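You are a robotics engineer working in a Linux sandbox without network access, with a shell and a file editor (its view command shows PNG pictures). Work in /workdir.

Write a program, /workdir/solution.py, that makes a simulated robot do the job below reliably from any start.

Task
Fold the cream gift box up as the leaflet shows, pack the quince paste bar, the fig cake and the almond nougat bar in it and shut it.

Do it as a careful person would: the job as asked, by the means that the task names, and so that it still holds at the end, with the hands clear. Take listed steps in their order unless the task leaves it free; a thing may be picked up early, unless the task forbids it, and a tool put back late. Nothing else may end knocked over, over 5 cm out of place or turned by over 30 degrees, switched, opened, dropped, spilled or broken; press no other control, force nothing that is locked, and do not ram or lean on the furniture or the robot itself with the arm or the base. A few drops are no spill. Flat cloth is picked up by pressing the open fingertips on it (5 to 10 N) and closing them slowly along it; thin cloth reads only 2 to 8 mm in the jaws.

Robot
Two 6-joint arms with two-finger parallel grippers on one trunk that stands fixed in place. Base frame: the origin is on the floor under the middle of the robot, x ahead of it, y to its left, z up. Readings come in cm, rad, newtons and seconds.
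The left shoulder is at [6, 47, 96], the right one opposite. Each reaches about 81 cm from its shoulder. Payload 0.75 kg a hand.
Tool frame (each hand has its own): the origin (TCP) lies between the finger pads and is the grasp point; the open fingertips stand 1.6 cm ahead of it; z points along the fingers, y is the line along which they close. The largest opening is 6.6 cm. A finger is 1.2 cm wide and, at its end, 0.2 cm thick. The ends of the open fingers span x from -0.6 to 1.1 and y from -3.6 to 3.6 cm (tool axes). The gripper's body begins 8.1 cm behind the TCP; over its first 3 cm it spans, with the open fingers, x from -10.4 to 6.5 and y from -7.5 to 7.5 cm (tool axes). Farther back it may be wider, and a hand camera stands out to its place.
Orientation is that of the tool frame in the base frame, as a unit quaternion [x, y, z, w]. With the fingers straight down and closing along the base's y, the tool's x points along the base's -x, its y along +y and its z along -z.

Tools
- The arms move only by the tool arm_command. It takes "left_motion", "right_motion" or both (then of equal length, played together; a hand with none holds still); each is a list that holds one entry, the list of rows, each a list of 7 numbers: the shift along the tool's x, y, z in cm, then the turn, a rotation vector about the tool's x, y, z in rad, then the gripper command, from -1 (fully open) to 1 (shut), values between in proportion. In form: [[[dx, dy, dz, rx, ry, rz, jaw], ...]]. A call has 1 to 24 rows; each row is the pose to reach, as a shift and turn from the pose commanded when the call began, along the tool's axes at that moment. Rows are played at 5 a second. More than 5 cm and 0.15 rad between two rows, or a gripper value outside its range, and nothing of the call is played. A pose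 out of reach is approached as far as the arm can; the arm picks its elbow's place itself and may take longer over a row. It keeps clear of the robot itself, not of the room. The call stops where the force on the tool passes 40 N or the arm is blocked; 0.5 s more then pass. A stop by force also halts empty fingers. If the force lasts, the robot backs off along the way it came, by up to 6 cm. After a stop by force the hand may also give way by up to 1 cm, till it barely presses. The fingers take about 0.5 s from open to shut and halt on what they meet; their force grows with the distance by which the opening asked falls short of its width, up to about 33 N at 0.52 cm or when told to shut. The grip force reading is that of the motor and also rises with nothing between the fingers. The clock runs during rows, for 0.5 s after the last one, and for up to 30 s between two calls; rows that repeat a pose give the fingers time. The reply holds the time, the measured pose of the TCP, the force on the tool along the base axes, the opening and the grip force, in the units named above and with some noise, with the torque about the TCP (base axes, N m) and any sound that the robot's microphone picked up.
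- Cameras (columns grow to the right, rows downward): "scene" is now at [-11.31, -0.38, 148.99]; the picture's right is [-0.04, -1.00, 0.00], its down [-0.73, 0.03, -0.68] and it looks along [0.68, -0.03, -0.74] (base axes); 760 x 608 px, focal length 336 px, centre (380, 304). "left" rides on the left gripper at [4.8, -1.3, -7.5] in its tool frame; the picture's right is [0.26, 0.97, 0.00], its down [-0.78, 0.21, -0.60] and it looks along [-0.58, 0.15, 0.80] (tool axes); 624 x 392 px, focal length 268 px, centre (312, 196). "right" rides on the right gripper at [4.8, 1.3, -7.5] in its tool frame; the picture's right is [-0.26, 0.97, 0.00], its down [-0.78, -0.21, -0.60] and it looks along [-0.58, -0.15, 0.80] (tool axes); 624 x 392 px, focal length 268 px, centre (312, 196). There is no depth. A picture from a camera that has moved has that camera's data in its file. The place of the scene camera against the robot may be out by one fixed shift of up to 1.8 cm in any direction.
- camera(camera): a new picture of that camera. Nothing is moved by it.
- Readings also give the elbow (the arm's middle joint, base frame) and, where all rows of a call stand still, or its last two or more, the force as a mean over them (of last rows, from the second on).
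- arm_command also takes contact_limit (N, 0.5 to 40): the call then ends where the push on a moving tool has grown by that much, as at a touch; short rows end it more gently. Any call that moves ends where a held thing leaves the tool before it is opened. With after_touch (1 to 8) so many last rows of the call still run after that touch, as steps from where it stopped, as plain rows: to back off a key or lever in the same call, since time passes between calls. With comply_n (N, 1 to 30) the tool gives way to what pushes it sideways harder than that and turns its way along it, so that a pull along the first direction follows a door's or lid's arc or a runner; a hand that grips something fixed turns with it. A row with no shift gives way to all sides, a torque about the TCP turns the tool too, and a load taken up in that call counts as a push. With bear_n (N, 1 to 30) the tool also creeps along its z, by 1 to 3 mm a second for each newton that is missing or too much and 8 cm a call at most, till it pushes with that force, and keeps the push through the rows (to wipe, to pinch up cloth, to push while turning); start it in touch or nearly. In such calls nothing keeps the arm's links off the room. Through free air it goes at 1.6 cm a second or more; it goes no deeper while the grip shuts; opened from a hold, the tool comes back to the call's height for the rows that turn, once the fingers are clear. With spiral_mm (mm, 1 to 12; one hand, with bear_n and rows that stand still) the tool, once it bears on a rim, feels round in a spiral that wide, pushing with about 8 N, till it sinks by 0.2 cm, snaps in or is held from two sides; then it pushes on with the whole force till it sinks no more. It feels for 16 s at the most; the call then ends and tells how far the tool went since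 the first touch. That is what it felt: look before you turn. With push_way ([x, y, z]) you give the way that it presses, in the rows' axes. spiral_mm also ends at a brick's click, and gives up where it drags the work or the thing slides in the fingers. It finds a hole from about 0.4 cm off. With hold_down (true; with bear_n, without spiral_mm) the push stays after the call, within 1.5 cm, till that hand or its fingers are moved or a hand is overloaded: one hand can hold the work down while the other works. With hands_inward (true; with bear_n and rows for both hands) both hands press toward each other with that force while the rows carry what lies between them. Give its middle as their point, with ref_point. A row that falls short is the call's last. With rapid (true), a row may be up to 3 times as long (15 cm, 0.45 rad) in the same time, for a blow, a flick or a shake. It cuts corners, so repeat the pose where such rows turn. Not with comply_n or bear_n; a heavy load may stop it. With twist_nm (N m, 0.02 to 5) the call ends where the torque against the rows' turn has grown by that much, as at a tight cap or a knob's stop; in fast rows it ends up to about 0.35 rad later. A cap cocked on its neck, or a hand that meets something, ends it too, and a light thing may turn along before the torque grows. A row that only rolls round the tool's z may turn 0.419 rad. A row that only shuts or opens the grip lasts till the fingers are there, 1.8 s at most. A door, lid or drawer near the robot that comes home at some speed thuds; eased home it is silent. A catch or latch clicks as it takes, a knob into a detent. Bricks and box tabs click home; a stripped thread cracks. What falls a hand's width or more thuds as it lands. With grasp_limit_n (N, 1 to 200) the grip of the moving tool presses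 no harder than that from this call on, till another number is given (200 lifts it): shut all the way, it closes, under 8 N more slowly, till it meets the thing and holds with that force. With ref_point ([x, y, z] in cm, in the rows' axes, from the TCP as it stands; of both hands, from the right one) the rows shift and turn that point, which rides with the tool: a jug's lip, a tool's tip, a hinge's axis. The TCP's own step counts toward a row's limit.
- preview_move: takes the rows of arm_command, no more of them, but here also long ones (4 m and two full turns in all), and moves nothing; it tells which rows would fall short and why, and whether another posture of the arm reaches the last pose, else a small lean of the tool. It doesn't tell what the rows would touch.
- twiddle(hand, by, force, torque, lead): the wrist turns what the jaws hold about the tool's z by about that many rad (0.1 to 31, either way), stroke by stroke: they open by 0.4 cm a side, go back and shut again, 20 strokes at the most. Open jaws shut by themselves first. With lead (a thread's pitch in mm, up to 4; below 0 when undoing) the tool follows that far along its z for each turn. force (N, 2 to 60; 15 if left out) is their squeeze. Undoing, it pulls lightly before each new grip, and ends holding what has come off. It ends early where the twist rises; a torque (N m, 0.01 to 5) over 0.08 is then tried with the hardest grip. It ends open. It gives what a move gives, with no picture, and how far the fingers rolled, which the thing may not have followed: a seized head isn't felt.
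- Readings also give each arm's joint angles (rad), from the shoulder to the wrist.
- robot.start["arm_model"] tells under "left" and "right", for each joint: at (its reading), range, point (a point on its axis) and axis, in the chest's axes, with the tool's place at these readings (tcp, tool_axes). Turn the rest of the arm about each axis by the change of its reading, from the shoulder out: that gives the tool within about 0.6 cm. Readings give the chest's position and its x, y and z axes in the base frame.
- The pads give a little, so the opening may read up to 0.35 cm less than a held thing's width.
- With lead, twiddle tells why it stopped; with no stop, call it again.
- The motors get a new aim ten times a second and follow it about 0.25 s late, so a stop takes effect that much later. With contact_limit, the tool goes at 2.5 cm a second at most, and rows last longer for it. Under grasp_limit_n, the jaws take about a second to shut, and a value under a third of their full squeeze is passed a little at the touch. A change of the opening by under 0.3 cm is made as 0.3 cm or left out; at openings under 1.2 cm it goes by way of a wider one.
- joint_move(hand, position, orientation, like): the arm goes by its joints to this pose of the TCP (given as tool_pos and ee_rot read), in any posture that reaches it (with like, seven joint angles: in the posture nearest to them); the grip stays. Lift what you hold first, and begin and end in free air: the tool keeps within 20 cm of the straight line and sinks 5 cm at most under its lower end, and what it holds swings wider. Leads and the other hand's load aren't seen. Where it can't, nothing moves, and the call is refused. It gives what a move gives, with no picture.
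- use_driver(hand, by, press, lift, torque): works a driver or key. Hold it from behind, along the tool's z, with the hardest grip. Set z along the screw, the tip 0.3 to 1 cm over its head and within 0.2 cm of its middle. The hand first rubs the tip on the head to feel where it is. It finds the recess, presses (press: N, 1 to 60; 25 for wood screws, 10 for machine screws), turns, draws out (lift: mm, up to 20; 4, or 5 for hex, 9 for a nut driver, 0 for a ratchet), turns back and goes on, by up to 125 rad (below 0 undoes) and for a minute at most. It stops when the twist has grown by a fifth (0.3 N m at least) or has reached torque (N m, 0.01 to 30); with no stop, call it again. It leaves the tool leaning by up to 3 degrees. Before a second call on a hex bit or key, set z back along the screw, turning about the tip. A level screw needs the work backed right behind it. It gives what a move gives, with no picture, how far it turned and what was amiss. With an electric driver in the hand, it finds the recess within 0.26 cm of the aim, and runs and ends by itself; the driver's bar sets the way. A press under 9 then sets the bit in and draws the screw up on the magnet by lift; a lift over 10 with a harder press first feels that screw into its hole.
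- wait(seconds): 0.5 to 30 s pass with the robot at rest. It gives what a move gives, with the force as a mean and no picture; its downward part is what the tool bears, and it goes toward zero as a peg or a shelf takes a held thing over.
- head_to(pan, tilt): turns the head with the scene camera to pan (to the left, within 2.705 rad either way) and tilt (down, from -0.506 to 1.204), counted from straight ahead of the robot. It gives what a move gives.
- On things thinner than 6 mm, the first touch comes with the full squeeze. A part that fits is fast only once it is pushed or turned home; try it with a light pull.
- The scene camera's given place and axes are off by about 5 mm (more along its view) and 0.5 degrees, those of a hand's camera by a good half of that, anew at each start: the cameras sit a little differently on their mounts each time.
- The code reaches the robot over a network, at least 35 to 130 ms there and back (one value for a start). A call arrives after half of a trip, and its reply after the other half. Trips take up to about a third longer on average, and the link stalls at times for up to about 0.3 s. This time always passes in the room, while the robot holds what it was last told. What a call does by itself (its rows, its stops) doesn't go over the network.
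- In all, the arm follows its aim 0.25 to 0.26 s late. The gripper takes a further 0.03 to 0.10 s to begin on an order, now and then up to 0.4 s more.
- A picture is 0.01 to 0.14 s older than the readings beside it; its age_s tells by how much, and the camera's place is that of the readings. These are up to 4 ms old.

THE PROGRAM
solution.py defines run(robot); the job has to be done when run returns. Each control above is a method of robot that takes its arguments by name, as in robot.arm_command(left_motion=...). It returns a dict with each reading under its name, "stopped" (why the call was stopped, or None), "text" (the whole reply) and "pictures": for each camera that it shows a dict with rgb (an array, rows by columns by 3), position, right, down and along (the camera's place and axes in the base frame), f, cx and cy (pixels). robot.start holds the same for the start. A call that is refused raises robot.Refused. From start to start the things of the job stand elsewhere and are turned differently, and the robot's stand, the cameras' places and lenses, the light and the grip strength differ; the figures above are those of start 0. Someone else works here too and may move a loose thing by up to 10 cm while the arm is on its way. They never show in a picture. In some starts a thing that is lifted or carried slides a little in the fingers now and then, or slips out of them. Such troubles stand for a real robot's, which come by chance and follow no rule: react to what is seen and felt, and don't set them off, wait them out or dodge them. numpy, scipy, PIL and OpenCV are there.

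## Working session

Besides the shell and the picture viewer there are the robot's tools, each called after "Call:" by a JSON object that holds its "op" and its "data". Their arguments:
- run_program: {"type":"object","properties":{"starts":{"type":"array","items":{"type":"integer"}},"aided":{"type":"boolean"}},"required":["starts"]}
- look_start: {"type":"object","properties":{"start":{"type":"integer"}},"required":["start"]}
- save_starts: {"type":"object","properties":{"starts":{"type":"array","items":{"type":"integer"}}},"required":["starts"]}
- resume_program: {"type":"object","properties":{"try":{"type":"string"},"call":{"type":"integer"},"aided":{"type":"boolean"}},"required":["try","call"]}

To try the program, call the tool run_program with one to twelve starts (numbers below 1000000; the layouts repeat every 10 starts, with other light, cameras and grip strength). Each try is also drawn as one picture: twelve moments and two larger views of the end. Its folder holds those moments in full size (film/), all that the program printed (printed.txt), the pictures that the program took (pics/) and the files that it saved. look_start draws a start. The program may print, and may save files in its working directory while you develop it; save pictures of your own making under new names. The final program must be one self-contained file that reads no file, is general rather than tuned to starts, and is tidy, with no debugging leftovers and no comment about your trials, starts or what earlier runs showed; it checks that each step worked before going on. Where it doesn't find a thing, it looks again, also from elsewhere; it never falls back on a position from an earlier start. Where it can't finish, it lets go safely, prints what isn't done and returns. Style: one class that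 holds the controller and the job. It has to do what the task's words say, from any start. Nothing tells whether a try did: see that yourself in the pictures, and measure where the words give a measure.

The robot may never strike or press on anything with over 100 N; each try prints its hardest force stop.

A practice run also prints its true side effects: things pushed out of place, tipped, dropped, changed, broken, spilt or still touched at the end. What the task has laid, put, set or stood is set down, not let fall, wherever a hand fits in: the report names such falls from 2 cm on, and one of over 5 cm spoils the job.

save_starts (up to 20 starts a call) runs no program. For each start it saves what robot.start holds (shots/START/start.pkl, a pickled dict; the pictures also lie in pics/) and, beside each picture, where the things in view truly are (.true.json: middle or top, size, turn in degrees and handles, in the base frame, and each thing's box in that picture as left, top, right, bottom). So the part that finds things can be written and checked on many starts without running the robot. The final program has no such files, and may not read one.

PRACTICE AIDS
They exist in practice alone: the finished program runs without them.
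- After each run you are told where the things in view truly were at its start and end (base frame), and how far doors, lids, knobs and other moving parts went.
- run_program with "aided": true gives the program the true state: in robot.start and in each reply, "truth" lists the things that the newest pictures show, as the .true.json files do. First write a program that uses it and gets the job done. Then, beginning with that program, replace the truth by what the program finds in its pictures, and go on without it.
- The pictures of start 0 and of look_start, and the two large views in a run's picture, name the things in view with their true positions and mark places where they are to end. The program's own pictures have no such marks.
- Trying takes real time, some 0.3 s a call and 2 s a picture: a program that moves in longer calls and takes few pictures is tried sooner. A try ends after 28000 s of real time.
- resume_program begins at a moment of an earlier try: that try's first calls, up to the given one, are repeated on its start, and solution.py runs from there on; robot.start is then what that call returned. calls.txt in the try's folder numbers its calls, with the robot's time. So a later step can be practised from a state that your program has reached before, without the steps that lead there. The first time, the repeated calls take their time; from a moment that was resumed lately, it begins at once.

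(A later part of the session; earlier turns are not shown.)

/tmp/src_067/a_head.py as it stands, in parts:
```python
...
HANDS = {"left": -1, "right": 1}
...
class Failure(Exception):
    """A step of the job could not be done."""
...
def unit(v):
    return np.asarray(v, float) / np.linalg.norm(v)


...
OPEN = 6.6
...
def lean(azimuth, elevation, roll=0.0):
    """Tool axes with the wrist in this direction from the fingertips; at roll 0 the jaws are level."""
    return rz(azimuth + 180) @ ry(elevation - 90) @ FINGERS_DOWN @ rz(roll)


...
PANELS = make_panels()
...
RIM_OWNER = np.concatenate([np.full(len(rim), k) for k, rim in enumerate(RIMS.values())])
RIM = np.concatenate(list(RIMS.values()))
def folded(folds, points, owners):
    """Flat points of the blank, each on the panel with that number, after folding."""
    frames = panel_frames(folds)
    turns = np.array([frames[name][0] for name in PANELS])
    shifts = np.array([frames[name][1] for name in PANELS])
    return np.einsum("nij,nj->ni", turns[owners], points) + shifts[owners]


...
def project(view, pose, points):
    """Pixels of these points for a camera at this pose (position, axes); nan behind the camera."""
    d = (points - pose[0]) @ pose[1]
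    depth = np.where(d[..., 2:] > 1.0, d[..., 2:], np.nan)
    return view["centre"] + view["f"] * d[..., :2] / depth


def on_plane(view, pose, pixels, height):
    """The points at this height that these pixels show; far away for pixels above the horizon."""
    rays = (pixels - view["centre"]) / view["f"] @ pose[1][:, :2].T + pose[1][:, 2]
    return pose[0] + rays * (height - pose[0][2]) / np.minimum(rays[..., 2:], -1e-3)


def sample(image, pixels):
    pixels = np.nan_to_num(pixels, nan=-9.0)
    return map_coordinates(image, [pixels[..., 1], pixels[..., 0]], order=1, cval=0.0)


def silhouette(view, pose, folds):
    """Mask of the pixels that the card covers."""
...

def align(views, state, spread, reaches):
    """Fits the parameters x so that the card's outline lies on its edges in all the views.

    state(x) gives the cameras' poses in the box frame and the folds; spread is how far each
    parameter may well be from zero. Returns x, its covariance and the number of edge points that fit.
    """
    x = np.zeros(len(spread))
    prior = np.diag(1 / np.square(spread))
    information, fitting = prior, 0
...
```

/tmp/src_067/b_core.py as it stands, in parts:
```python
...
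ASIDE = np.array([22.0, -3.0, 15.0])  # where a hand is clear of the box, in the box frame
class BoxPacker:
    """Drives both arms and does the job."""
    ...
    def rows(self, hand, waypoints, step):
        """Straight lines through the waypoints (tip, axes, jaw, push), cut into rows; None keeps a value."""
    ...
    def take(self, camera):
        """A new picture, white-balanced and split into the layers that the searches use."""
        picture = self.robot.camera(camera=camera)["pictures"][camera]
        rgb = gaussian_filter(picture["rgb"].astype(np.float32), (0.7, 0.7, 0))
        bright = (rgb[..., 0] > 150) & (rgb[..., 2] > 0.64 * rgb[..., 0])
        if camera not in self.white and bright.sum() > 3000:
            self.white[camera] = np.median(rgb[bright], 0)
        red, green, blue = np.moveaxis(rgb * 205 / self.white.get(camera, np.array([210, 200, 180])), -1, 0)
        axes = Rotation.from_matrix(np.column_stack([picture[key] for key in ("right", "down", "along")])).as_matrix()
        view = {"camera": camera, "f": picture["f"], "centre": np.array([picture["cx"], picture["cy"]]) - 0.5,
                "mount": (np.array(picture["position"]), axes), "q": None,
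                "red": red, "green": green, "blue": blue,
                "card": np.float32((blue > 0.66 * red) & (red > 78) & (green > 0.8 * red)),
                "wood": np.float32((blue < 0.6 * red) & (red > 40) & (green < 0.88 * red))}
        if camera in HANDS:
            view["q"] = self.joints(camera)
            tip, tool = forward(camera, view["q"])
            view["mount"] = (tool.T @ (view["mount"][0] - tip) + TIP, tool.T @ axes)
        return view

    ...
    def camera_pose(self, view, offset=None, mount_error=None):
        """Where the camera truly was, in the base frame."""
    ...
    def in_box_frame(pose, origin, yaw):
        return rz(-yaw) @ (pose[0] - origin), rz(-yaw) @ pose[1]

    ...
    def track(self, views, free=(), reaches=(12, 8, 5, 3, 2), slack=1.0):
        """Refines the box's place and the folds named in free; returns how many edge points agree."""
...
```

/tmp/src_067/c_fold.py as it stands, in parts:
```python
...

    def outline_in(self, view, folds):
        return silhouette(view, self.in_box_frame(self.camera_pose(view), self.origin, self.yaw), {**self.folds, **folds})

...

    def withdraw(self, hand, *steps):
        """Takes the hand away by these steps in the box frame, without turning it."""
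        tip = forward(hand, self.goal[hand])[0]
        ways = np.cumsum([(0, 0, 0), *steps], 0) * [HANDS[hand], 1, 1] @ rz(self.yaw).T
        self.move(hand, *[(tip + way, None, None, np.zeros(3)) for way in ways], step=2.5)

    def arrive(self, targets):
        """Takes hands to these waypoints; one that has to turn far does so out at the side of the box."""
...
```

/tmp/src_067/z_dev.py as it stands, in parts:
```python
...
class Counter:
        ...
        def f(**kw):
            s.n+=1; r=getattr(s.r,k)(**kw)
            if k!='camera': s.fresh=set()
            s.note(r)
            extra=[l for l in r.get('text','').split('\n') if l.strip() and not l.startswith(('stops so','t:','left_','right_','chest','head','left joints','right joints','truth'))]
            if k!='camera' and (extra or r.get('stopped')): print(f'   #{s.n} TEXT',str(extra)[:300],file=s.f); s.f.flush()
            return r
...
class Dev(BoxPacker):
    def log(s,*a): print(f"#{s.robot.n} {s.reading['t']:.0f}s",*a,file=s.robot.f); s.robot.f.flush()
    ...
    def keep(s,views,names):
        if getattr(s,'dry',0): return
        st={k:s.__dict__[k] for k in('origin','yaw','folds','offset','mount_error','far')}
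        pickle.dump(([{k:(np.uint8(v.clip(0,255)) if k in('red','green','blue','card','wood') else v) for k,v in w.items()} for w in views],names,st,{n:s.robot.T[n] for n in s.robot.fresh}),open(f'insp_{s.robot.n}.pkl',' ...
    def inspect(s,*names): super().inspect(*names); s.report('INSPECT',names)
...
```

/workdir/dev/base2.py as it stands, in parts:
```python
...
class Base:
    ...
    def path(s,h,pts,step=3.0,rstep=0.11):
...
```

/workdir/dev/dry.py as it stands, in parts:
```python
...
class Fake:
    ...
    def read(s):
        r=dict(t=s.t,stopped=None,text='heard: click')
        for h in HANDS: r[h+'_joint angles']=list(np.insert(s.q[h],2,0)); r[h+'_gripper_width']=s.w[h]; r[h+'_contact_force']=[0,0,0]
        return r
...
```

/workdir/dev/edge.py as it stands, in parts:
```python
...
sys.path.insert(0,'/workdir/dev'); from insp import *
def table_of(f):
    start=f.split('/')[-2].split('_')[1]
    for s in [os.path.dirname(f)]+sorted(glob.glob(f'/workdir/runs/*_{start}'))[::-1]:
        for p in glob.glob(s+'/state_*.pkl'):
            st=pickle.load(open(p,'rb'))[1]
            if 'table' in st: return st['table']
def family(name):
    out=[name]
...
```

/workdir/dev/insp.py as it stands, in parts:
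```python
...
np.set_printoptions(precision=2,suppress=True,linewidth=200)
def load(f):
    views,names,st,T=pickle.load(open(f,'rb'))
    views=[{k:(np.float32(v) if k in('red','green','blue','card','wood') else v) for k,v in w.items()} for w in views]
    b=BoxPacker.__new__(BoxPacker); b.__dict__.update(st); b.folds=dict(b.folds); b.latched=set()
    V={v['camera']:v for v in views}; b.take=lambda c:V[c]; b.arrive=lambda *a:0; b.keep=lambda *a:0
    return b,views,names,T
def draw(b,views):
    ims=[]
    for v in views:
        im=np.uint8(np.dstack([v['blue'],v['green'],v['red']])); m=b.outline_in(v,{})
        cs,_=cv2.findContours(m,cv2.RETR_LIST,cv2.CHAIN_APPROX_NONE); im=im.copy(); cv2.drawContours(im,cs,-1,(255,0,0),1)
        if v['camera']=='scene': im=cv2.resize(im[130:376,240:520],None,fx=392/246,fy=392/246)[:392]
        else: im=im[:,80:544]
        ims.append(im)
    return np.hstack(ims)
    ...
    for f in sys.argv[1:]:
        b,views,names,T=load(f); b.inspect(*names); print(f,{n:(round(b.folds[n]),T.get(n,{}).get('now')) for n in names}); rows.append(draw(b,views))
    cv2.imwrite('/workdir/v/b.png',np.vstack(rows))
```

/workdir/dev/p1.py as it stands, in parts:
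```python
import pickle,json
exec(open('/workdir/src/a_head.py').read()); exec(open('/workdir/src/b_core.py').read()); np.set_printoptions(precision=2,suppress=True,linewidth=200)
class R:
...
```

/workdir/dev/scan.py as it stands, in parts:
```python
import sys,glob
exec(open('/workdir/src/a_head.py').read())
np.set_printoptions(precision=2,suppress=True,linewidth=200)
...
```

```bash
cd /workdir && ls runs/*/insp_*.pkl | wc -l && time python3 dev/edge.py runs/*/insp_*.pkl
```

```text
37
058 0 143 front true 39.5 exp 42 edge 42(+37) sil 39(+466)
058 0 158 front true 70.3 exp 70 edge 69(+34) sil 3(+525)
058 0 173 front true 72.8 exp 70 edge 72(+21) sil 0(+396)
058 8 124 front true 41.5 exp 42 edge 42(+56) sil 42(+1209)
058 8 139 front true 70.4 exp 70 edge 69(+34) sil 72(+1145)
058 8 188 back true ? exp 72 edge 75(+31) sil 75(+1036)
058 8 217 leftfronte true 76.0 exp 75 edge 72(+33) sil 75(+11) | leftbackea true 76.7 exp 75 edge 75(+13) sil 75(+44)
058 8 246 rightfront true 75.7 exp 75 edge 69(+27) sil 72(+4) | rightbacke true 80.2 exp 75 edge 75(+16) sil 78(+45)
058 8 275 rightfront true 80.3 exp 75 edge 72(+26) sil 72(+3) | rightbacke true 84.0 exp 75 edge 81(+19) sil 84(+42)
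058 8 309 leftouter true 40.3 exp 43 edge 84(+21) sil 48(+1232)
058 8 371 leftouter true 60.4 exp 90 edge 51(+81) sil 60(+180) | front true ? exp 88 edge 57(+70) sil 57(+662) | back true ? exp 88 edge 72(+229) sil 72(+833)
058 8 420 leftouter true 89.5 exp 90 edge 84(+120) sil 90(+102) | front true ? exp 88 edge 87(+104) sil 90(+63) | back true ? exp 88 edge 87(+177) sil 87(+2148)
058 8 454 rightouter true 39.2 exp 43 edge 45(+25) sil 45(+1589)
058 8 492 rightouter true 89.5 exp 90 edge 84(+78) sil 90(+133) | front true ? exp 88 edge 93(+117) sil 99(+79) | back true ? exp 88 edge 87(+176) sil 90(+2101)
058 8 555 lid true -1.2 exp 0 edge 90(+127) sil 0(+4246)
060 8 139 front true 55.1 exp 86 edge 51(+56) sil 57(+1118)
060 8 184 back true ? exp 81 edge 78(+124) sil 78(+1252) | front true ? exp 57 edge 54(+71) sil 57(+1088)
060 8 209 leftfronte true 78.1 exp 75 edge 78(+18) sil 75(+12) | leftbackea true 77.2 exp 75 edge 75(+17) sil 75(+43)
060 8 234 rightfront true 73.2 exp 75 edge 63(+4) sil 33(+18) | rightbacke true 77.4 exp 75 edge 75(+22) sil 75(+48) | front true ? exp 59 edge 42(+126) sil 45(+978) | back true ? exp 78 edge 69(+206) sil 72(+1068)
060 8 267 leftouter true 38.1 exp 43 edge 45(+25) sil 45(+1444) | front true ? exp 45 edge 39(+110) sil 45(+940) | back true ? exp 71 edge 72(+253) sil 72(+1139)
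060 8 315 leftouter true 68.4 exp 90 edge 57(+74) sil 69(+197) | front true ? exp 88 edge 18(+36) sil 30(+390) | back true ? exp 88 edge 69(+109) sil 57(+361)
061 8 149 front true 57.9 exp 88 edge 57(+56) sil 60(+1144)
061 8 194 back true ? exp 81 edge 78(+124) sil 75(+1317) | front true ? exp 60 edge 54(+94) sil 60(+1034)
061 8 219 leftfronte true 81.2 exp 75 edge 84(+13) sil 81(+17) | leftbackea true 77.9 exp 75 edge 75(+13) sil 78(+45)
061 8 244 rightfront true 73.5 exp 75 edge 63(+5) sil 33(+22) | rightbacke true 78.5 exp 75 edge 75(+23) sil 75(+46) | front true ? exp 59 edge 42(+110) sil 45(+968) | back true ? exp 76 edge 69(+219) sil 72(+1092)
061 8 277 leftouter true 38.8 exp 43 edge 45(+19) sil 45(+1352) | front true ? exp 45 edge 42(+96) sil 45(+981) | back true ? exp 70 edge 69(+234) sil 72(+1064)
061 8 325 leftouter true 84.6 exp 90 edge 81(+51) sil 87(+104) | front true ? exp 88 edge 9(+23) sil 24(+319) | back true ? exp 88 edge 90(+20) sil 51(+269)
063 8 326 leftouter true 51.5 exp 90 edge 42(+72) sil 48(+321) | front true ? exp 88 edge 57(+108) sil 60(+711) | back true ? exp 88 edge 72(+151) sil 72(+748)
064 8 140 front true 70.8 exp 72 edge 69(+40) sil 72(+1087)
064 8 185 back true ? exp 81 edge 78(+132) sil 78(+1084) | front true ? exp 73 edge 69(+52) sil 72(+1004)
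064 8 210 leftfronte true 78.5 exp 75 edge 78(+30) sil 75(+6) | leftbackea true 77.2 exp 75 edge 75(+15) sil 78(+43)
064 8 235 rightfront true 78.7 exp 75 edge 75(+20) sil 21(+0) | rightbacke true 77.3 exp 75 edge 72(+22) sil 75(+39) | front true ? exp 73 edge 69(+120) sil 69(+804) | back true ? exp 77 edge 72(+220) sil 72(+1220)
064 8 268 leftouter true 39.0 exp 43 edge 45(+28) sil 45(+1430) | front true ? exp 68 edge 69(+111) sil 69(+800) | back true ? exp 71 edge 72(+240) sil 72(+1231)
064 8 327 leftouter true 89.5 exp 90 edge 84(+114) sil 90(+112) | front true ? exp 88 edge 87(+88) sil 90(+28) | back true ? exp 88 edge 87(+177) sil 90(+2606)
065 8 327 leftouter true 51.8 exp 90 edge 45(+90) sil 48(+252)
066 8 337 leftouter true 51.9 exp 90 edge 45(+94) sil 48(+304)
067 8 320 leftouter true 89.6 exp 90 edge 84(+107) sil 90(+114) | front true ? exp 88 edge 93(+115) sil 96(+34) | back true ? exp 88 edge 93(+136) sil 93(+3766)
real	0m26.269s
user	0m25.433s
sys	0m0.554s
```

View /workdir/start0/pics/000_scene.png

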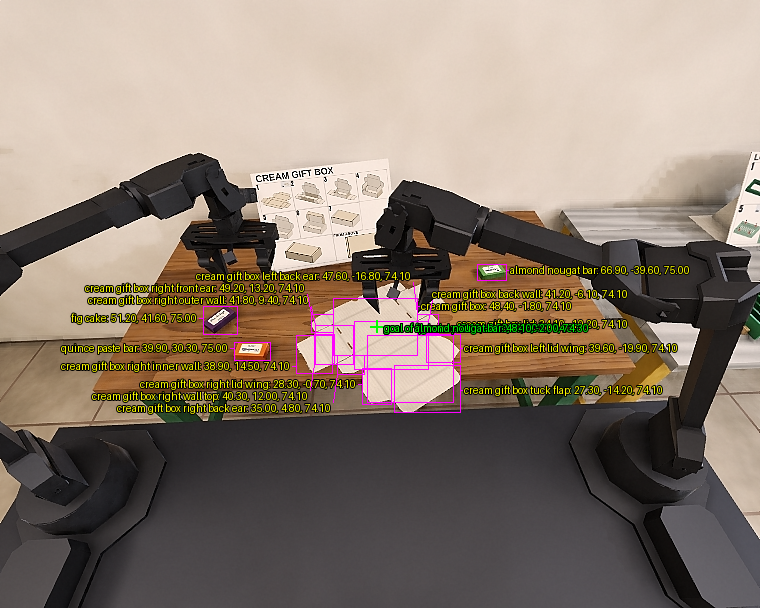

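```bash
cd /workdir && for d in runs/058*; do echo $d; ls -la --time-style=full-iso $d | awk '{print $7,$9}' | head -30 | grep -E "log|calls|printed|state"; tail -1 $d/calls.txt | cut -c1-150; done; cat dev/dry.py
```

```text
runs/058_start0
00:00:00.000000000 calls.txt
21:44:55.710724230 log.txt
21:39:26.096327960 printed.txt
21:40:49.663365821 state_cleared.pkl
21:44:55.710724230 state_folding_front_wall+.pkl
21:44:30.586705458 state_folding_front_wall.pkl
21:44:01.366721938 state_raising_front_wall.pkl
21:42:48.082718847 state_ready.pkl
21:39:45.894711163 state_surveyed.pkl
173 269.4 s camera
runs/058_start3
00:00:00.000000000 calls.txt
21:42:21.758717737 log.txt
21:39:26.135537028 printed.txt
21:39:46.234711177 state_surveyed.pkl
106 207.2 s arm_command
runs/058_start8
00:00:00.000000000 calls.txt
21:57:01.722754852 log.txt
21:39:23.598710222 printed.txt
21:40:54.448582364 state_cleared.pkl
21:45:04.072954259 state_folding_back_wall.pkl
21:43:25.975428184 state_folding_front_wall.pkl
21:45:56.462726793 state_folding_left_ears.pkl
21:47:42.415508834 state_folding_right_ears+.pkl
21:46:50.866729087 state_folding_right_ears.pkl
21:52:35.572164556 state_latching_left_side+.pkl
21:50:59.981494345 state_latching_left_side.pkl
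564 893.2 s camera
# dry run: perfect kinematic robot, no vision
import sys,json,os,pickle
os.makedirs('/tmp/dry',exist_ok=True); src=open('/workdir/solution.py').read(); os.chdir('/tmp/dry'); exec(src)
class Fake:
    class Refused(Exception): pass
    def __init__(s,st):
        s.q={h:st['aim'][h]+JOINT_SAG for h in HANDS}; s.cmd={h:forward(h,st['aim'][h]) for h in HANDS}; s.w=dict(st['jaw']); s.t=0; s.start=s.read()
        s.pics=pickle.load(open('/workdir/shots/7/start.pkl','rb'))['pictures']
    def read(s):
        r=dict(t=s.t,stopped=None,text='heard: click')
        for h in HANDS: r[h+'_joint angles']=list(np.insert(s.q[h],2,0)); r[h+'_gripper_width']=s.w[h]; r[h+'_contact_force']=[0,0,0]
        return r
    def arm_command(s,left_motion=None,right_motion=None,**kw):
        for h,m in (('left',left_motion),('right',right_motion)):
            if not m: continue
            rows=np.array([[0]*7]+m[0],float); n=len(m[0])
            d=np.linalg.norm(np.diff(rows[:,:3],axis=0),axis=1).max(); a=max((Rotation.from_rotvec(x[3:6]).inv()*Rotation.from_rotvec(y[3:6])).magnitude() for x,y in zip(rows,rows[1:]))
            if d>5 or a>0.15: print('ROW TOO LONG',h,round(d,1),round(a,3),[f.name+str(f.lineno) for f in traceback.extract_stack()[-6:-2]])
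            t,A=s.cmd[h]; B=A@from_rotvec(rows[-1,3:6]); s.cmd[h]=(t-A@TIP+A@rows[-1,:3]+B@TIP,B); s.w[h]=(1-rows[-1,6])*3.3; s.q[h]=BOX[0].goal[h]-BOX[0].offset[h]
        s.t+=n*0.2+0.6; return s.read()
    def wait(s,seconds): return s.read()
    def camera(s,camera): return {'pictures':s.pics}
n,st=pickle.loads(base64.b64decode(STATE)); b=Dev(Counter(Fake(st),n)); b.__dict__.update(st); BOX=[b]; b.dry=True
b.confirm=lambda *a,**k:999; b.check_pinch=lambda *a:0; b.inspect=lambda *a:b.arrive({h:b.pose(h,ASIDE,lean(0,85),OPEN) for h in HANDS}); b.track=lambda *a,**k:999; b.take=lambda c:{'camera':c}; b.locate=lambda *a,**k:999; b.robot.T['box']=dict(centre=0,yaw=0,tilt=0)
PK={'quince paste bar':np.array([36.7,33.9,75.]),'fig cake':np.array([46.9,31.6,27.]),'almond nougat bar':np.array([30,-37.5,9.])}
if os.environ.get('PARKED'): PK={'quince paste bar':np.array([36.,46,0.]),'fig cake':np.array([48,46,0.]),'almond nougat bar':np.array([30,-46,0.])}
if os.environ.get('PARKED')=='2': PK={'quince paste bar':np.array([30.,46,50.]),'fig cake':np.array([54,46,50.]),'almond nougat bar':np.array([42,-46,-50.])}
b.see_packet=lambda name,*a:PK[name]; carry0=b.carry; width0=b.width
def carry(name,place,target,*a,**k):
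    b.width=lambda h:4.1; r=carry0(name,place,target,*a,**k); b.width=width0; PK[name]=target; return r
b.carry=carry
exec(open('/workdir/dev/hand.py').read()); FR=[]; play0=b.play; SHOW=eval(sys.argv[1]) if len(sys.argv)>1 else []
def play(paths,**k):
    n=max(map(len,paths.values())); worst={}; st=[f for f in traceback.extract_stack() if f.name not in('play','move','move_both','fly','work','<module>','script')]
    for i in sorted(set(list(range(1,n,2))+[n-1])):
        hands={h:(*forward(h,paths[h][min(i,len(paths[h])-1)][0]),paths[h][min(i,len(paths[h])-1)][1]) if h in paths else (*forward(h,b.goal[h]),b.jaw[h]) for h in HANDS}
        for key,v in tight(clearances(hands,b.origin,b.yaw,b.folds,b.far)).items():
            if key[0][2]=='f' and key[1][:2]!='R.' and (key[0][0]=='L' and 'left' not in paths or key[0][0]=='R' and 'right' not in paths or key[1] in('table','floor') and v>-0.15 or len(paths)==2 and np.linalg.norm(paths['left' if key[0][0]=='L' else 'right'][0][2])>12): continue
            if v<worst.get(key,(9,))[0]: worst[key]=(v,i)
    for h,pa in paths.items():
        Q=np.array([r[0] for r in pa])
        if np.ptp(Q,axis=0).max()>1e-6 and (Q[:,4].min()<0.27 or abs(Q[:,[3,5]]).max()>2.85 or Q[:,1].max()>1.1): worst[('JOINT',h)]=(f'pitch{Q[:,4].min():.2f},tw{abs(Q[:,3]).max():.2f},roll{abs(Q[:,5]).max():.2f},sh{Q[:,1].max():.2f}',0)
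    if os.environ.get('ONLY'): worst={k:v for k,v in worst.items() if __import__('re').search(os.environ['ONLY'],k[0]+'|'+k[1])}
    r=play0(paths,**k)
    if b.robot.n in SHOW: FR.append(draw(hands,b.origin,b.yaw,b.folds,str(b.robot.n)))
    if worst: print('#%d'%b.robot.n,'/'.join(f.name for f in st[-2:]),n,' '.join(f'{a}|{c}:{v}@{i}' for (a,c),(v,i) in list(worst.items())[:6]))
    return r
if os.environ.get('CHECK','1')=='1': b.play=play
try: script(b)
finally:
    if FR: cv2.imwrite('/workdir/v/b.png',np.vstack(FR))
print('dry ok, calls',b.robot.n-n,'time',round(b.reading['t']))
```

```bash
cd /workdir && python3 - <<'E'
import re
p='src/a_head.py'; s=open(p).read()
s=s.replace('''def align(views, state, spread, reaches):''','''def edge_support(view, pose, folds, name):
    """How much of the rim of this panel, and of those that hang on it, lies on edges in the picture."""
    family = {name}
    for child, panel in PANELS.items():
        family |= {child} if panel[0] in family else set()
    own = np.isin(RIM_OWNER, [k for k, panel in enumerate(PANELS) if panel in family])
    first, second = (project(view, pose, folded(folds, RIM[own, 0] + k * RIM[own, 1], RIM_OWNER[own])) for k in (0, 0.4))
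    along = np.nan_to_num(second - first)
    length = np.linalg.norm(along, axis=1)
    normal = along[:, ::-1] * [1, -1] / (length[:, None] + 1e-9)
    reach = 2 if view["camera"] in HANDS else 1
    right, down = (sample(slope, first[:, None] + normal[:, None] * np.arange(-reach, reach + 1)[:, None])
                   for slope in view["slopes"])
    across = abs(right * normal[:, :1] + down * normal[:, 1:]) - 0.5 * abs(right * normal[:, 1:] - down * normal[:, :1])
    return (across.max(1) / 0.04).clip(0, 1) @ np.minimum(length, 1)


def align(views, state, spread, reaches):''')
open(p,'w').write(s)
p='src/b_core.py'; s=open(p).read()
s=s.replace('''                "red": red, "green": green, "blue": blue,
''','''                "red": red, "green": green, "blue": blue,
                "slopes": [gaussian_filter(np.log(blue + 20), 1.0, order=order) for order in ((0, 1), (1, 0))],
''')
open(p,'w').write(s)
p='src/c_fold.py'; s=open(p).read()
a=s.index('    def outline_in'); b=s.index('    def withdraw')
s=s[:a]+'''    def box_camera(self, view):
        return self.in_box_frame(self.camera_pose(view), self.origin, self.yaw)

    def confirm(self):
        """Makes sure, just before a hand touches it, that the box is still in its place."""
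        view = self.take("scene")
        inside = cv2.erode(silhouette(view, self.box_camera(view), self.folds), np.ones((5, 5), np.uint8))
        bare, card = ((view[key] * inside).sum() for key in ("wood", "card"))
        self.bare = bare / (bare + card + 1)
        if bare > 0.12 * (bare + card) + 40:
            raise Failure("the box has moved")

    def locate(self, view):
        """Finds the box in the scene camera after it may have been pushed some way from where it was."""
        camera, margin, best = self.camera_pose(view), 60, None
        for turn in range(-45, 46, 3):
            mask = silhouette(view, self.in_box_frame(camera, self.origin, self.yaw + turn), self.folds)
            grown = cv2.dilate(mask, np.ones((7, 7), np.uint8))
            x, y, w, h = cv2.boundingRect(grown)
            shape = np.float32(grown)[y:y + h, x:x + w] - 2 * mask[y:y + h, x:x + w]
            wood = np.pad(view["wood"], margin)[y:y + h + 2 * margin, x:x + w + 2 * margin]
            _, score, _, corner = cv2.minMaxLoc(cv2.matchTemplate(wood, shape, cv2.TM_CCORR))
            if best is None or score > best[0]:
                best = (score, turn, np.array(corner) - margin)
        pixel = project(view, camera, self.origin) + best[2]
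        self.origin, self.yaw = on_plane(view, camera, pixel, self.origin[2]), self.yaw + best[1]
        self.track([view], reaches=(5, 4, 3, 2))

    def evidence(self, view):
        """For each pixel, how much it speaks for the box being there: card where the table should be, or wood."""
        pixels = np.dstack(np.mgrid[:view["card"].shape[0], :view["card"].shape[1]][::-1])
        points = on_plane(view, self.camera_pose(view), pixels, self.origin[2])[..., :2]
        corners = self.table[:, 0]
        on_table = points[..., 0] < self.far - 1
        for a, b in zip(corners, np.roll(corners, -1, 0)):
            inward = unit((b - a)[::-1] * [-1, 1])
            on_table &= (points - a) @ inward * np.sign((corners.mean(0) - a) @ inward) > 1.5
        return (view["card"] * on_table - view["wood"]) * (0.25 if view["camera"] in HANDS else 1.0)

    def inspect(self, *names):
        """Looks at the box with all three cameras, and measures where it is and how far these creases are folded."""
        def support(name, fold):
            folds = {**self.folds, name: fold}
            return sum((silhouette(view, pose, folds) * sign).sum() + 6 * edge_support(view, pose, folds, name)
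                       for view, pose, sign in zip(views, poses, signs)) - 0.5 * abs(fold - expected.get(name, 0))

        self.arrive({hand: self.pose(hand, ASIDE, lean(0, 85), OPEN) for hand in HANDS})
        views = [self.take(camera) for camera in ("scene", *HANDS)]
        self.keep(views, names)
        signs, expected = [self.evidence(view) for view in views], dict(self.folds)
        for _ in range(2):
            self.locate(views[0])
            poses = [self.box_camera(view) for view in views]
            for name in names:
                self.folds[name] = float(max(range(0, 121, 3), key=lambda fold: support(name, fold)))
        self.track(views, names, reaches=(5, 3, 2))

'''+s[b:]
open(p,'w').write(s)
p='src/z_dev.py'; s=open(p).read()
s=s.replace("for k in('origin','yaw','folds','offset','mount_error','far')}","for k in('origin','yaw','folds','offset','mount_error','far','table')}")
s=s.replace("else v) for k,v in w.items()} for w in views]","else v) for k,v in w.items() if k!='slopes'} for w in views]")
open(p,'w').write(s)
p='dev/insp.py'; s=open(p).read()
s=s.replace("def load(f):",'''def table_of(f):
    start=f.split('/')[-2].split('_')[1]
    for s in [os.path.dirname(f)]+sorted(glob.glob(f'/workdir/runs/*_{start}'))[::-1]:
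        for p in glob.glob(s+'/state_*.pkl'):
            st=pickle.load(open(p,'rb'))[1]
            if 'table' in st: return st['table']
def load(f):''')
s=s.replace("    b=BoxPacker.__new__","""    for v in views: v['slopes']=[gaussian_filter(np.log(v['blue']+20),1.0,order=o) for o in((0,1),(1,0))]
    if 'table' not in st: st['table']=table_of(f)
    b=BoxPacker.__new__""")
s=s.replace("b.outline_in(v,{})","silhouette(v,b.box_camera(v),b.folds)")
s=s.replace("""b.inspect(*names); print(f,{n:(round(b.folds[n]),T.get(n,{}).get('now')) for n in names}); rows.append(draw(b,views))
    cv2.imwrite('/workdir/v/b.png',np.vstack(rows))""","""import time; t=time.process_time(); b.inspect(*names); B=T.get('box',{}); print(f[5:],' '.join(f"{n}:{b.folds[n]:.0f}/{T.get(n,{}).get('now','?')}" for n in names),B.get('centre') and (b.origin[:2]-B['centre'][:2],round(b.yaw-B['yaw'],1)),'%.1fs'%(time.process_time()-t)); rows.append(draw(b,views))
    cv2.imwrite('/workdir/v/b.png',np.vstack(rows[:4]))""")
open(p,'w').write(s)
E
grep -n outline_in src/*.py; python3 dev/insp.py runs/*/insp_*.pkl
```

```text
058_start0/insp_143.pkl front:42/39.5 (array([0.16, 0.18]), np.float64(1.2)) 0.8s
058_start0/insp_158.pkl front:64/70.3 (array([0.19, 0.19]), np.float64(0.3)) 0.9s
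058_start0/insp_173.pkl front:60/72.8 (array([0.18, 0.17]), np.float64(0.9)) 0.9s
058_start8/insp_124.pkl front:43/41.5 (array([0.45, 0.28]), np.float64(0.4)) 0.8s
058_start8/insp_139.pkl front:72/70.4 (array([0.41, 0.29]), np.float64(0.1)) 0.9s
058_start8/insp_188.pkl back:74/? (array([0.44, 0.25]), np.float64(0.3)) 1.0s
058_start8/insp_217.pkl left front ear:76/76.0 left back ear:76/76.7 (array([0.39, 0.36]), np.float64(0.2)) 1.1s
058_start8/insp_246.pkl right front ear:67/75.7 right back ear:79/80.2 (array([1.27, 0.24]), np.float64(0.4)) 1.2s
058_start8/insp_275.pkl right front ear:73/80.3 right back ear:81/84.0 (array([0.41, 0.31]), np.float64(0.5)) 1.1s
058_start8/insp_309.pkl left outer:48/40.3 (array([1.03, 0.28]), np.float64(-1.2)) 0.8s
058_start8/insp_371.pkl left outer:57/60.4 front:67/? back:68/? (array([0.5 , 0.05]), np.float64(0.0)) 1.6s
058_start8/insp_420.pkl left outer:88/89.5 front:90/? back:87/? (array([0.39, 0.28]), np.float64(0.6)) 1.7s
058_start8/insp_454.pkl right outer:45/39.2 (array([0.41, 0.33]), np.float64(-0.1)) 0.8s
058_start8/insp_492.pkl right outer:89/89.5 front:93/? back:88/? (array([0.3 , 0.21]), np.float64(0.6)) 1.5s
058_start8/insp_555.pkl lid:0/-1.2 (array([0.3 , 0.24]), np.float64(0.2)) 0.7s
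060_start8/insp_139.pkl front:57/55.1 (array([0.45, 0.3 ]), np.float64(0.4)) 0.8s
060_start8/insp_184.pkl back:78/? front:59/? (array([0.45, 0.21]), np.float64(-0.1)) 1.3s
060_start8/insp_209.pkl left front ear:78/78.1 left back ear:73/77.2 (array([0.22, 0.26]), np.float64(-0.3)) 1.1s
060_start8/insp_234.pkl right front ear:73/73.2 right back ear:79/77.4 front:45/? back:71/? (array([0.46, 0.14]), np.float64(-0.0)) 1.9s
060_start8/insp_267.pkl left outer:45/38.1 front:46/? back:70/? (array([0.48, 0.09]), np.float64(-0.1)) 1.5s
060_start8/insp_315.pkl left outer:66/68.4 front:44/? back:57/? (array([0.55, 0.14]), np.float64(0.7)) 1.7s
061_start8/insp_149.pkl front:60/57.9 (array([0.45, 0.32]), np.float64(-0.1)) 0.9s
061_start8/insp_194.pkl back:76/? front:59/? (array([0.4 , 0.21]), np.float64(-0.2)) 1.3s
061_start8/insp_219.pkl left front ear:82/81.2 left back ear:78/77.9 (array([0.25, 0.36]), np.float64(-0.3)) 1.2s
061_start8/insp_244.pkl right front ear:78/73.5 right back ear:79/78.5 front:45/? back:70/? (array([0.45, 0.19]), np.float64(-0.2)) 1.9s
061_start8/insp_277.pkl left outer:46/38.8 front:46/? back:70/? (array([0.43, 0.07]), np.float64(-0.1)) 1.6s
061_start8/insp_325.pkl left outer:84/84.6 front:43/? back:53/? (array([0.47, 0.31]), np.float64(0.1)) 1.7s
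063_start8/insp_326.pkl left outer:48/51.5 front:60/? back:72/? (array([0.4 , 0.18]), np.float64(-0.0)) 1.7s
064_start8/insp_140.pkl front:73/70.8 (array([0.47, 0.24]), np.float64(0.1)) 0.8s
064_start8/insp_185.pkl back:77/? front:73/? (array([0.47, 0.23]), np.float64(-0.1)) 1.3s
064_start8/insp_210.pkl left front ear:77/78.5 left back ear:77/77.2 (array([0.38, 0.28]), np.float64(-0.0)) 1.1s
064_start8/insp_235.pkl right front ear:83/78.7 right back ear:79/77.3 front:69/? back:71/? (array([0.44, 0.2 ]), np.float64(0.2)) 2.0s
064_start8/insp_268.pkl left outer:45/39.0 front:69/? back:71/? (array([0.43, 0.09]), np.float64(0.3)) 1.6s
064_start8/insp_327.pkl left outer:89/89.5 front:86/? back:89/? (array([0.46, 0.28]), np.float64(0.3)) 1.7s
065_start8/insp_327.pkl left outer:48/51.8 (array([0.37, 0.07]), np.float64(0.8)) 0.8s
066_start8/insp_337.pkl left outer:48/51.9 (array([0.41, 0.09]), np.float64(0.6)) 0.8s
067_start8/insp_320.pkl left outer:89/89.6 front:90/? back:94/? (array([0.47, 0.29]), np.float64(0.8)) 1.6s
```

```bash
cd /workdir && head -24 runs/058_start3/log.txt | cut -c1-330; echo; cat runs/058_start8/log.txt | tail -48 | cut -c1-220
```

```text
#14 16s CAL n {'left': 3, 'right': 3, 'scene': 1} chi 0.89 max 4.0 box [31.64 17.26 74.01] -117.0 cpu 0.6
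#14 16s TRUE cal [30.9, 16.6, 74.1] -117.0 0 {}
#15 16s MARK surveyed
#19 22s    see qui left err [0.7 0.4] 0.0
#21 26s pick qui True width 4.17 grip 2.2
#28 36s carry qui True [55.6 33.5 -3. ] -> [56. 46. 50.] true [55.3, 45.7, 75.0] 50.0 0
#33 44s    see fig left err [0.4 0.2] 0.0
#35 48s pick fig True width 4.09 grip 12.3
#42 56s carry fig True [34.4 41.  36. ] -> [34. 46. 50.] true [33.7, 46.1, 75.0] 50.0 0
   #46 TEXT ["right hand out of reach, approached as far as the arm can: row 4 (row 4: the arm would meet the robot's body; short by 0.4 cm and 0.0 rad)"]
#47 67s    see alm right err [0.3 0.3] 0.5
   #48 TEXT ["right hand out of reach, approached as far as the arm can: row 1 (row 1: the arm would meet the robot's body; short by 1.3 cm and 0.017 rad)"]
#50 75s pick alm False width 6.61 grip 0.0
#51 75s carry alm False [ 23.5 -27.6  67.5] -> [ 34. -46. -50.] true [23.1, -28.1, 75.0] 67.0 0
   #55 TEXT ["right hand out of reach, approached as far as the arm can: row 4 (row 4: the arm would meet the robot's body; short by 1.0 cm and 0.0 rad)"]
#56 88s    see alm right err [0.3 0.3] 0.5
   #57 TEXT ["right hand out of reach, approached as far as the arm can: row 1 (row 1: the arm would meet the robot's body; short by 1.2 cm and 0.017 rad)"]
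#59 96s pick alm False width 6.61 grip 0.0
#60 96s carry alm False [ 23.5 -27.6  67.5] -> [ 34. -46. -50.] true [23.1, -28.1, 75.0] 67.0 0
   #64 TEXT ["right hand out of reach, approached as far as the arm can: row 4 (row 4: the arm would meet the robot's body; short by 1.4 cm and 0.0 rad)"]
#65 108s    see alm right err [0.3 0.3] 0.5
   #66 TEXT ["right hand out of reach, approached as far as the arm can: row 1 (row 1: the arm would meet the robot's body; short by 1.2 cm and 0.017 rad)"]
#68 118s pick alm False width 6.58 grip 0.0
#69 118s carry alm False [ 23.5 -27.6  67.5] -> [ 34. -46. -50.] true [23.1, -28.1, 75.0] 67.0 0

#408 624s    gripped 0.92 [-10.23  -0.81   2.  ] Louter:90 Ltop:80 Linner:100 front:~84 back:~82 box [36.6, 1.2, 74.1] -88.0 F [6 3 0] [0 0 2]
#410 625s    slid 0.92 [-10.6   -1.19   0.9 ] Louter:90 Ltop:80 Linner:100 front:~85 back:~83 box [36.5, 1.6, 74.1] -88.0 F [4 3 7] [0 0 2]
#413 629s    released Louter:90 Ltop:80 Linner:99 front:~85 back:~83 box [36.5, 1.6, 74.1] -88.0 F [ 0  0 -5] [0 0 2]
#420 638s    INSPECT at [37.1  1.9] err [0.39 0.3 ] 0.6 front:90/? back:87/? Louter:89/90
#420 638s MARK latching_left_side+
#437 672s    prised Router:0 Rtop:7 Rinner:1 box [36.7, 1.7, 74.1] -86.0 F [ 0  1 20] [-5  7 -4]
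#444 685s    up Router:84 Rtop:16 Rinner:7 Rfe:89 Rbe:89 front:87 back:88 box [36.7, 1.7, 74.1] -86.0 F [-4 -1 21] [ 4 -6  2]
#454 702s    INSPECT at [37.1  2. ] err [0.41 0.34] -0.1 Rfe:74/82 Router:45/39
#454 702s MARK raising_right_side
#466 726s    upright [12.2  -0.67  5.45] Router:90 Rtop:14 Rinner:4 front:87 back:~83 box [36.7, 1.7, 74.1] -86.0 F [-9 -4 20] [ 2  0 -4]
#469 730s    level [11.57 -0.66  5.61] Router:90 Rtop:59 Rinner:10 front:87 back:~83 box [36.7, 1.7, 74.1] -86.0 F [-4 -1 21] [ 3 -3  5]
#471 732s    top [11.69 -0.88  4.19] Router:89 Rtop:99 Rinner:60 front:88 back:88 box [36.7, 1.7, 74.1] -86.0 F [-4 -1 19] [ 0 -2  7]
#473 735s    astride Router:89 Rtop:98 Rinner:56 front:88 back:88 box [36.7, 1.7, 74.1] -86.0 F [-5 -1 20] [ 1 -2  3]
#476 739s    squeezed 0.92 Router:90 Rtop:71 Rinner:109 front:88 back:88 box [36.8, 1.7, 74.1] -86.0 F [-1  0 19] [-3  1 -3]
#479 742s    gripped 0.92 [10.29 -0.72  1.73] Router:90 Rtop:75 Rinner:105 front:88 back:88 box [36.8, 1.7, 74.1] -86.0 F [-3 -1 20] [-6  5 -5]
   #480 TEXT ['heard: click, click']
#481 744s    slid 0.92 [10.35 -0.79  0.87] Router:90 Rtop:80 Rinner:100 front:89 back:89 box [36.8, 1.7, 74.1] -86.0 F [-2 -1 18] [-3  2  8]
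#484 747s    released Router:90 Rtop:80 Rinner:99 front:89 back:89 box [36.8, 1.7, 74.1] -86.0 F [-2  0 19] [ 0  0 -5]
#492 760s    INSPECT at [37.2  1.9] err [0.33 0.22] 0.5 front:90/? back:88/? Router:89/90
#492 760s MARK latching_right_side
#498 771s    see qui left err [0.1 0.4] -0.5
#500 775s pick qui True width 4.12 grip 5.1
#508 790s carry qui True [34.  46.2 51. ] -> [37.24  7.33  4.25] true [36.6, 7.5, 75.3] 3.0 0
#516 806s    see fig left err [0.1 0.7] -0.5
#518 810s pick fig True width 4.09 grip 5.5
#526 826s carry fig True [55.9 46.  49.5] -> [37.26  2.58  2.33] true [36.7, 2.2, 75.3] -178.0 0
#534 842s    see alm right err [ 0.6 -0. ] 0.5
#536 847s pick alm True width 4.09 grip 2.5
#544 861s carry alm True [ 38.  -46.2 130.5] -> [37.47 -2.8   2.31] true [37.2, -2.9, 75.3] 3.0 0
#549 870s MARK packed
#555 877s    INSPECT at [36.7  2.2] err [0.29 0.24] 0.2 lid:0/-1
#560 888s    look bare 0.04 shift 0.1 at [36.8  2.3] err [0.4  0.26] 0.1 
#564 893s    held 0.20 lid:0 Lwing:8 box [36.3, 2.0, 74.1] -87.0 F [-5 -3 16] [ 1 -1  0]
#564 893s FAILED spect('lid','tuck'); b.park(); b.note('END','lid','tuck','left wing','right wing')
                                                                                             ~~~~~~^^
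  File "solution.py", line 1325, in shut
    self.fold_tuck("right")
    ~~~~~~~~~~~~~~^^^^^^^^^
  File "solution.py", line 1241, in fold_tuck
    self.arrive({hand: at(-20, 8.0)})
    ~~~~~~~~~~~^^^^^^^^^^^^^^^^^^^^^^
  File "solution.py", line 818, in arrive
    if abs(inverse(hand, tip, axes) - self.goal[hand])[3:].max() > 0.7:
           ~~~~~~~^^^^^^^^^^^^^^^^^
  File "solution.py", line 104, in inverse
    raise OutOfReach(f"the {hand} arm is too short")
<run_path>.OutOfReach: the right arm is too short
```

```bash
cd /workdir && cat runs/057_start7/log.txt | cut -c1-200; cat runs/067_start8/log.txt | cut -c1-220; python3 - <<'E'
import json,glob
for k in range(10):
    f=glob.glob(f'shots/{k}/pics/*scene*.true.json')[0]; T=json.load(open(f))
    T=T if isinstance(T,list) else T.get('things',T)
    print(k,[(t['name'][:3],t['centre'][:2],round(t['yaw'])) for t in T if t['name'][:3] in('qui','fig','alm')])
E
```

```text
#440 744s    half lid:47 tuck:64 box [38.6, 0.3, 74.1] -93.0 F [1 2 9] [-3  3  7]
#442 748s    right out lid:47 Rwing:103 box [38.7, 0.3, 74.1] -92.0 F [3 2 8] [-3  4 -7]
#442 748s MARK half
#447 758s    touch lid:48 tuck:64 box [38.7, 0.3, 74.1] -92.0 F [2 1 8] [-2  0  2]
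#449 762s    bent lid:45 tuck:117 box [38.6, 0.3, 74.2] -92.0 F [3 7 4] [ 4 -7  4]
#451 764s    61 lid:60 tuck:117 box [39.0, 0.5, 74.1] -90.0 F [3 7 6] [-1 -4  3]
#453 767s    70 lid:68 tuck:117 box [39.2, 0.6, 74.2] -89.0 F [-1  5 13] [ 2 -5  2]
#455 771s    on top lid:68 tuck:102 box [39.2, 0.6, 74.1] -89.0 F [-1 -1 11] [0 0 4]
#457 774s    left out lid:67 tuck:103 Lwing:103 box [38.6, 1.2, 74.1] -90.0 F [ 1  2 -8] [0 0 3]
#459 777s    90 lid:88 tuck:91 box [38.6, 1.2, 74.1] -90.0 F [ 2  1 -7] [0 0 5]
#461 779s    home lid:91 tuck:89 box [38.6, 1.2, 74.1] -90.0 F [ 1  2 -6] [ 0  2 15]
#463 781s    free lid:91 tuck:89 Lwing:103 Rwing:103 box [38.6, 1.2, 74.1] -90.0 F [ 1  1 -7] [ 0  0 -6]
#273 425s    pinched 0.20 front:74 box [35.9, 0.1, 74.5] -85.0 tilt 3 F [-2 -1  0] [-7  4 -4]
#276 428s    held front:90 back:69 box [37.0, -0.3, 74.1] -90.0 F [-2  0 -1] [ 3 -1 15]
#281 438s    upright [-11.63  -1.68   5.07] Louter:89 Ltop:2 Linner:14 front:91 back:69 box [37.0, -0.3, 74.1] -90.0 F [-4 -4  4] [ 4 -3 16]
#284 441s    level [-10.39  -1.8    4.26] Louter:91 Ltop:54 Linner:26 front:91 back:69 box [37.0, -0.3, 74.1] -90.0 F [-6 -7 17] [ 0 -1 14]
#287 444s    let go front:87 back:69 Louter:91 Ltop:54 box [37.0, -0.4, 74.1] -90.0 F [-3 -4 14] [ 0  0 -5]
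#287 444s MARK level
#293 453s    touch front:~80 back:~68 Rfe:79 Rbe:77 box [37.0, -0.4, 74.1] -90.0 F [-2 -2 12] [ 3 -4 13]
#295 456s    pressed front:~87 back:~78 Rfe:82 Rbe:77 box [37.0, -0.3, 74.1] -90.0 F [-1 -2  9] [ 4 -7 20]
#297 459s    top [-9.66 -1.92  2.72] Louter:89 Ltop:99 Linner:30 front:~87 back:~86 box [37.0, -0.3, 74.1] -90.0 F [ 1 -2 23] [ 3 -6 17]
#299 462s    turned [-10.53  -2.14   4.38] Louter:88 Ltop:98 Linner:33 front:~86 back:~87 box [37.0, -0.2, 74.1] -89.0 F [-4 -3  6] [ 4 -5 18]
#301 466s    astride Louter:89 Ltop:98 Linner:61 front:91 back:~87 box [37.0, -0.2, 74.1] -89.0 F [ 0 -1  4] [ 2 -4 17]
#304 469s    squeezed 0.92 Louter:90 Ltop:69 Linner:111 front:~86 back:~87 box [37.3, 0.0, 74.2] -90.0 F [ 5  3 -3] [ 2 -3 15]
#307 473s    gripped 0.89 [-10.21  -1.58   2.37] Louter:90 Ltop:70 Linner:110 front:~86 back:~88 box [37.3, 0.0, 74.5] -90.0 tilt 2 F [ 8  5 -6] [ 2 -3 16]
   #309 TEXT ['heard: click, click']
#310 478s    slid 0.89 [-10.35  -1.66   1.56] Louter:90 Ltop:80 Linner:100 front:~86 back:~87 box [37.2, 0.1, 74.1] -90.0 F [4 3 9] [ 3 -6 17]
#313 481s    released Louter:90 Ltop:80 Linner:99 front:~86 back:~87 box [37.2, 0.1, 74.1] -90.0 F [ 0  0 -6] [ 5 -6 16]
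#320 490s    INSPECT at [37.7  0.4] err [0.46 0.3 ] 0.8 Rfe:82/61 front:97/? back:94/? Rbe:79/68 Louter:89/90
#320 490s MARK one
0 [('qui', [39.9, 30.3], 85), ('fig', [51.2, 41.6], -37), ('alm', [66.9, -39.6], 100)]
1 [('qui', [32.7, 29.9], -76), ('fig', [44.8, 33.4], -57), ('alm', [34.9, -42.9], -22)]
2 [('qui', [27.1, 31.3], 73), ('fig', [53.3, 30.1], 14), ('alm', [26.2, -26.9], -43)]
3 [('qui', [55.2, 33.1], -3), ('fig', [33.7, 40.4], 36), ('alm', [23.1, -28.1], 67)]
4 [('qui', [36.4, 33.7], -92), ('fig', [47.3, 35.9], 32), ('alm', [36.7, -27.5], 77)]
5 [('qui', [44.3, 40.0], -64), ('fig', [32.2, 31.6], 17), ('alm', [43.9, -26.6], 55)]
6 [('qui', [37.3, 34.9], -173), ('fig', [52.8, 33.3], 13), ('alm', [44.0, -31.8], -18)]
7 [('qui', [36.7, 33.9], -105), ('fig', [46.9, 31.6], 27), ('alm', [30.0, -37.5], -171)]
8 [('qui', [28.2, 29.0], -36), ('fig', [62.7, 31.8], -33), ('alm', [37.6, -28.0], 18)]
9 [('qui', [30.5, 33.7], -8), ('fig', [51.5, 35.0], -149), ('alm', [42.2, -29.0], 20)]
```

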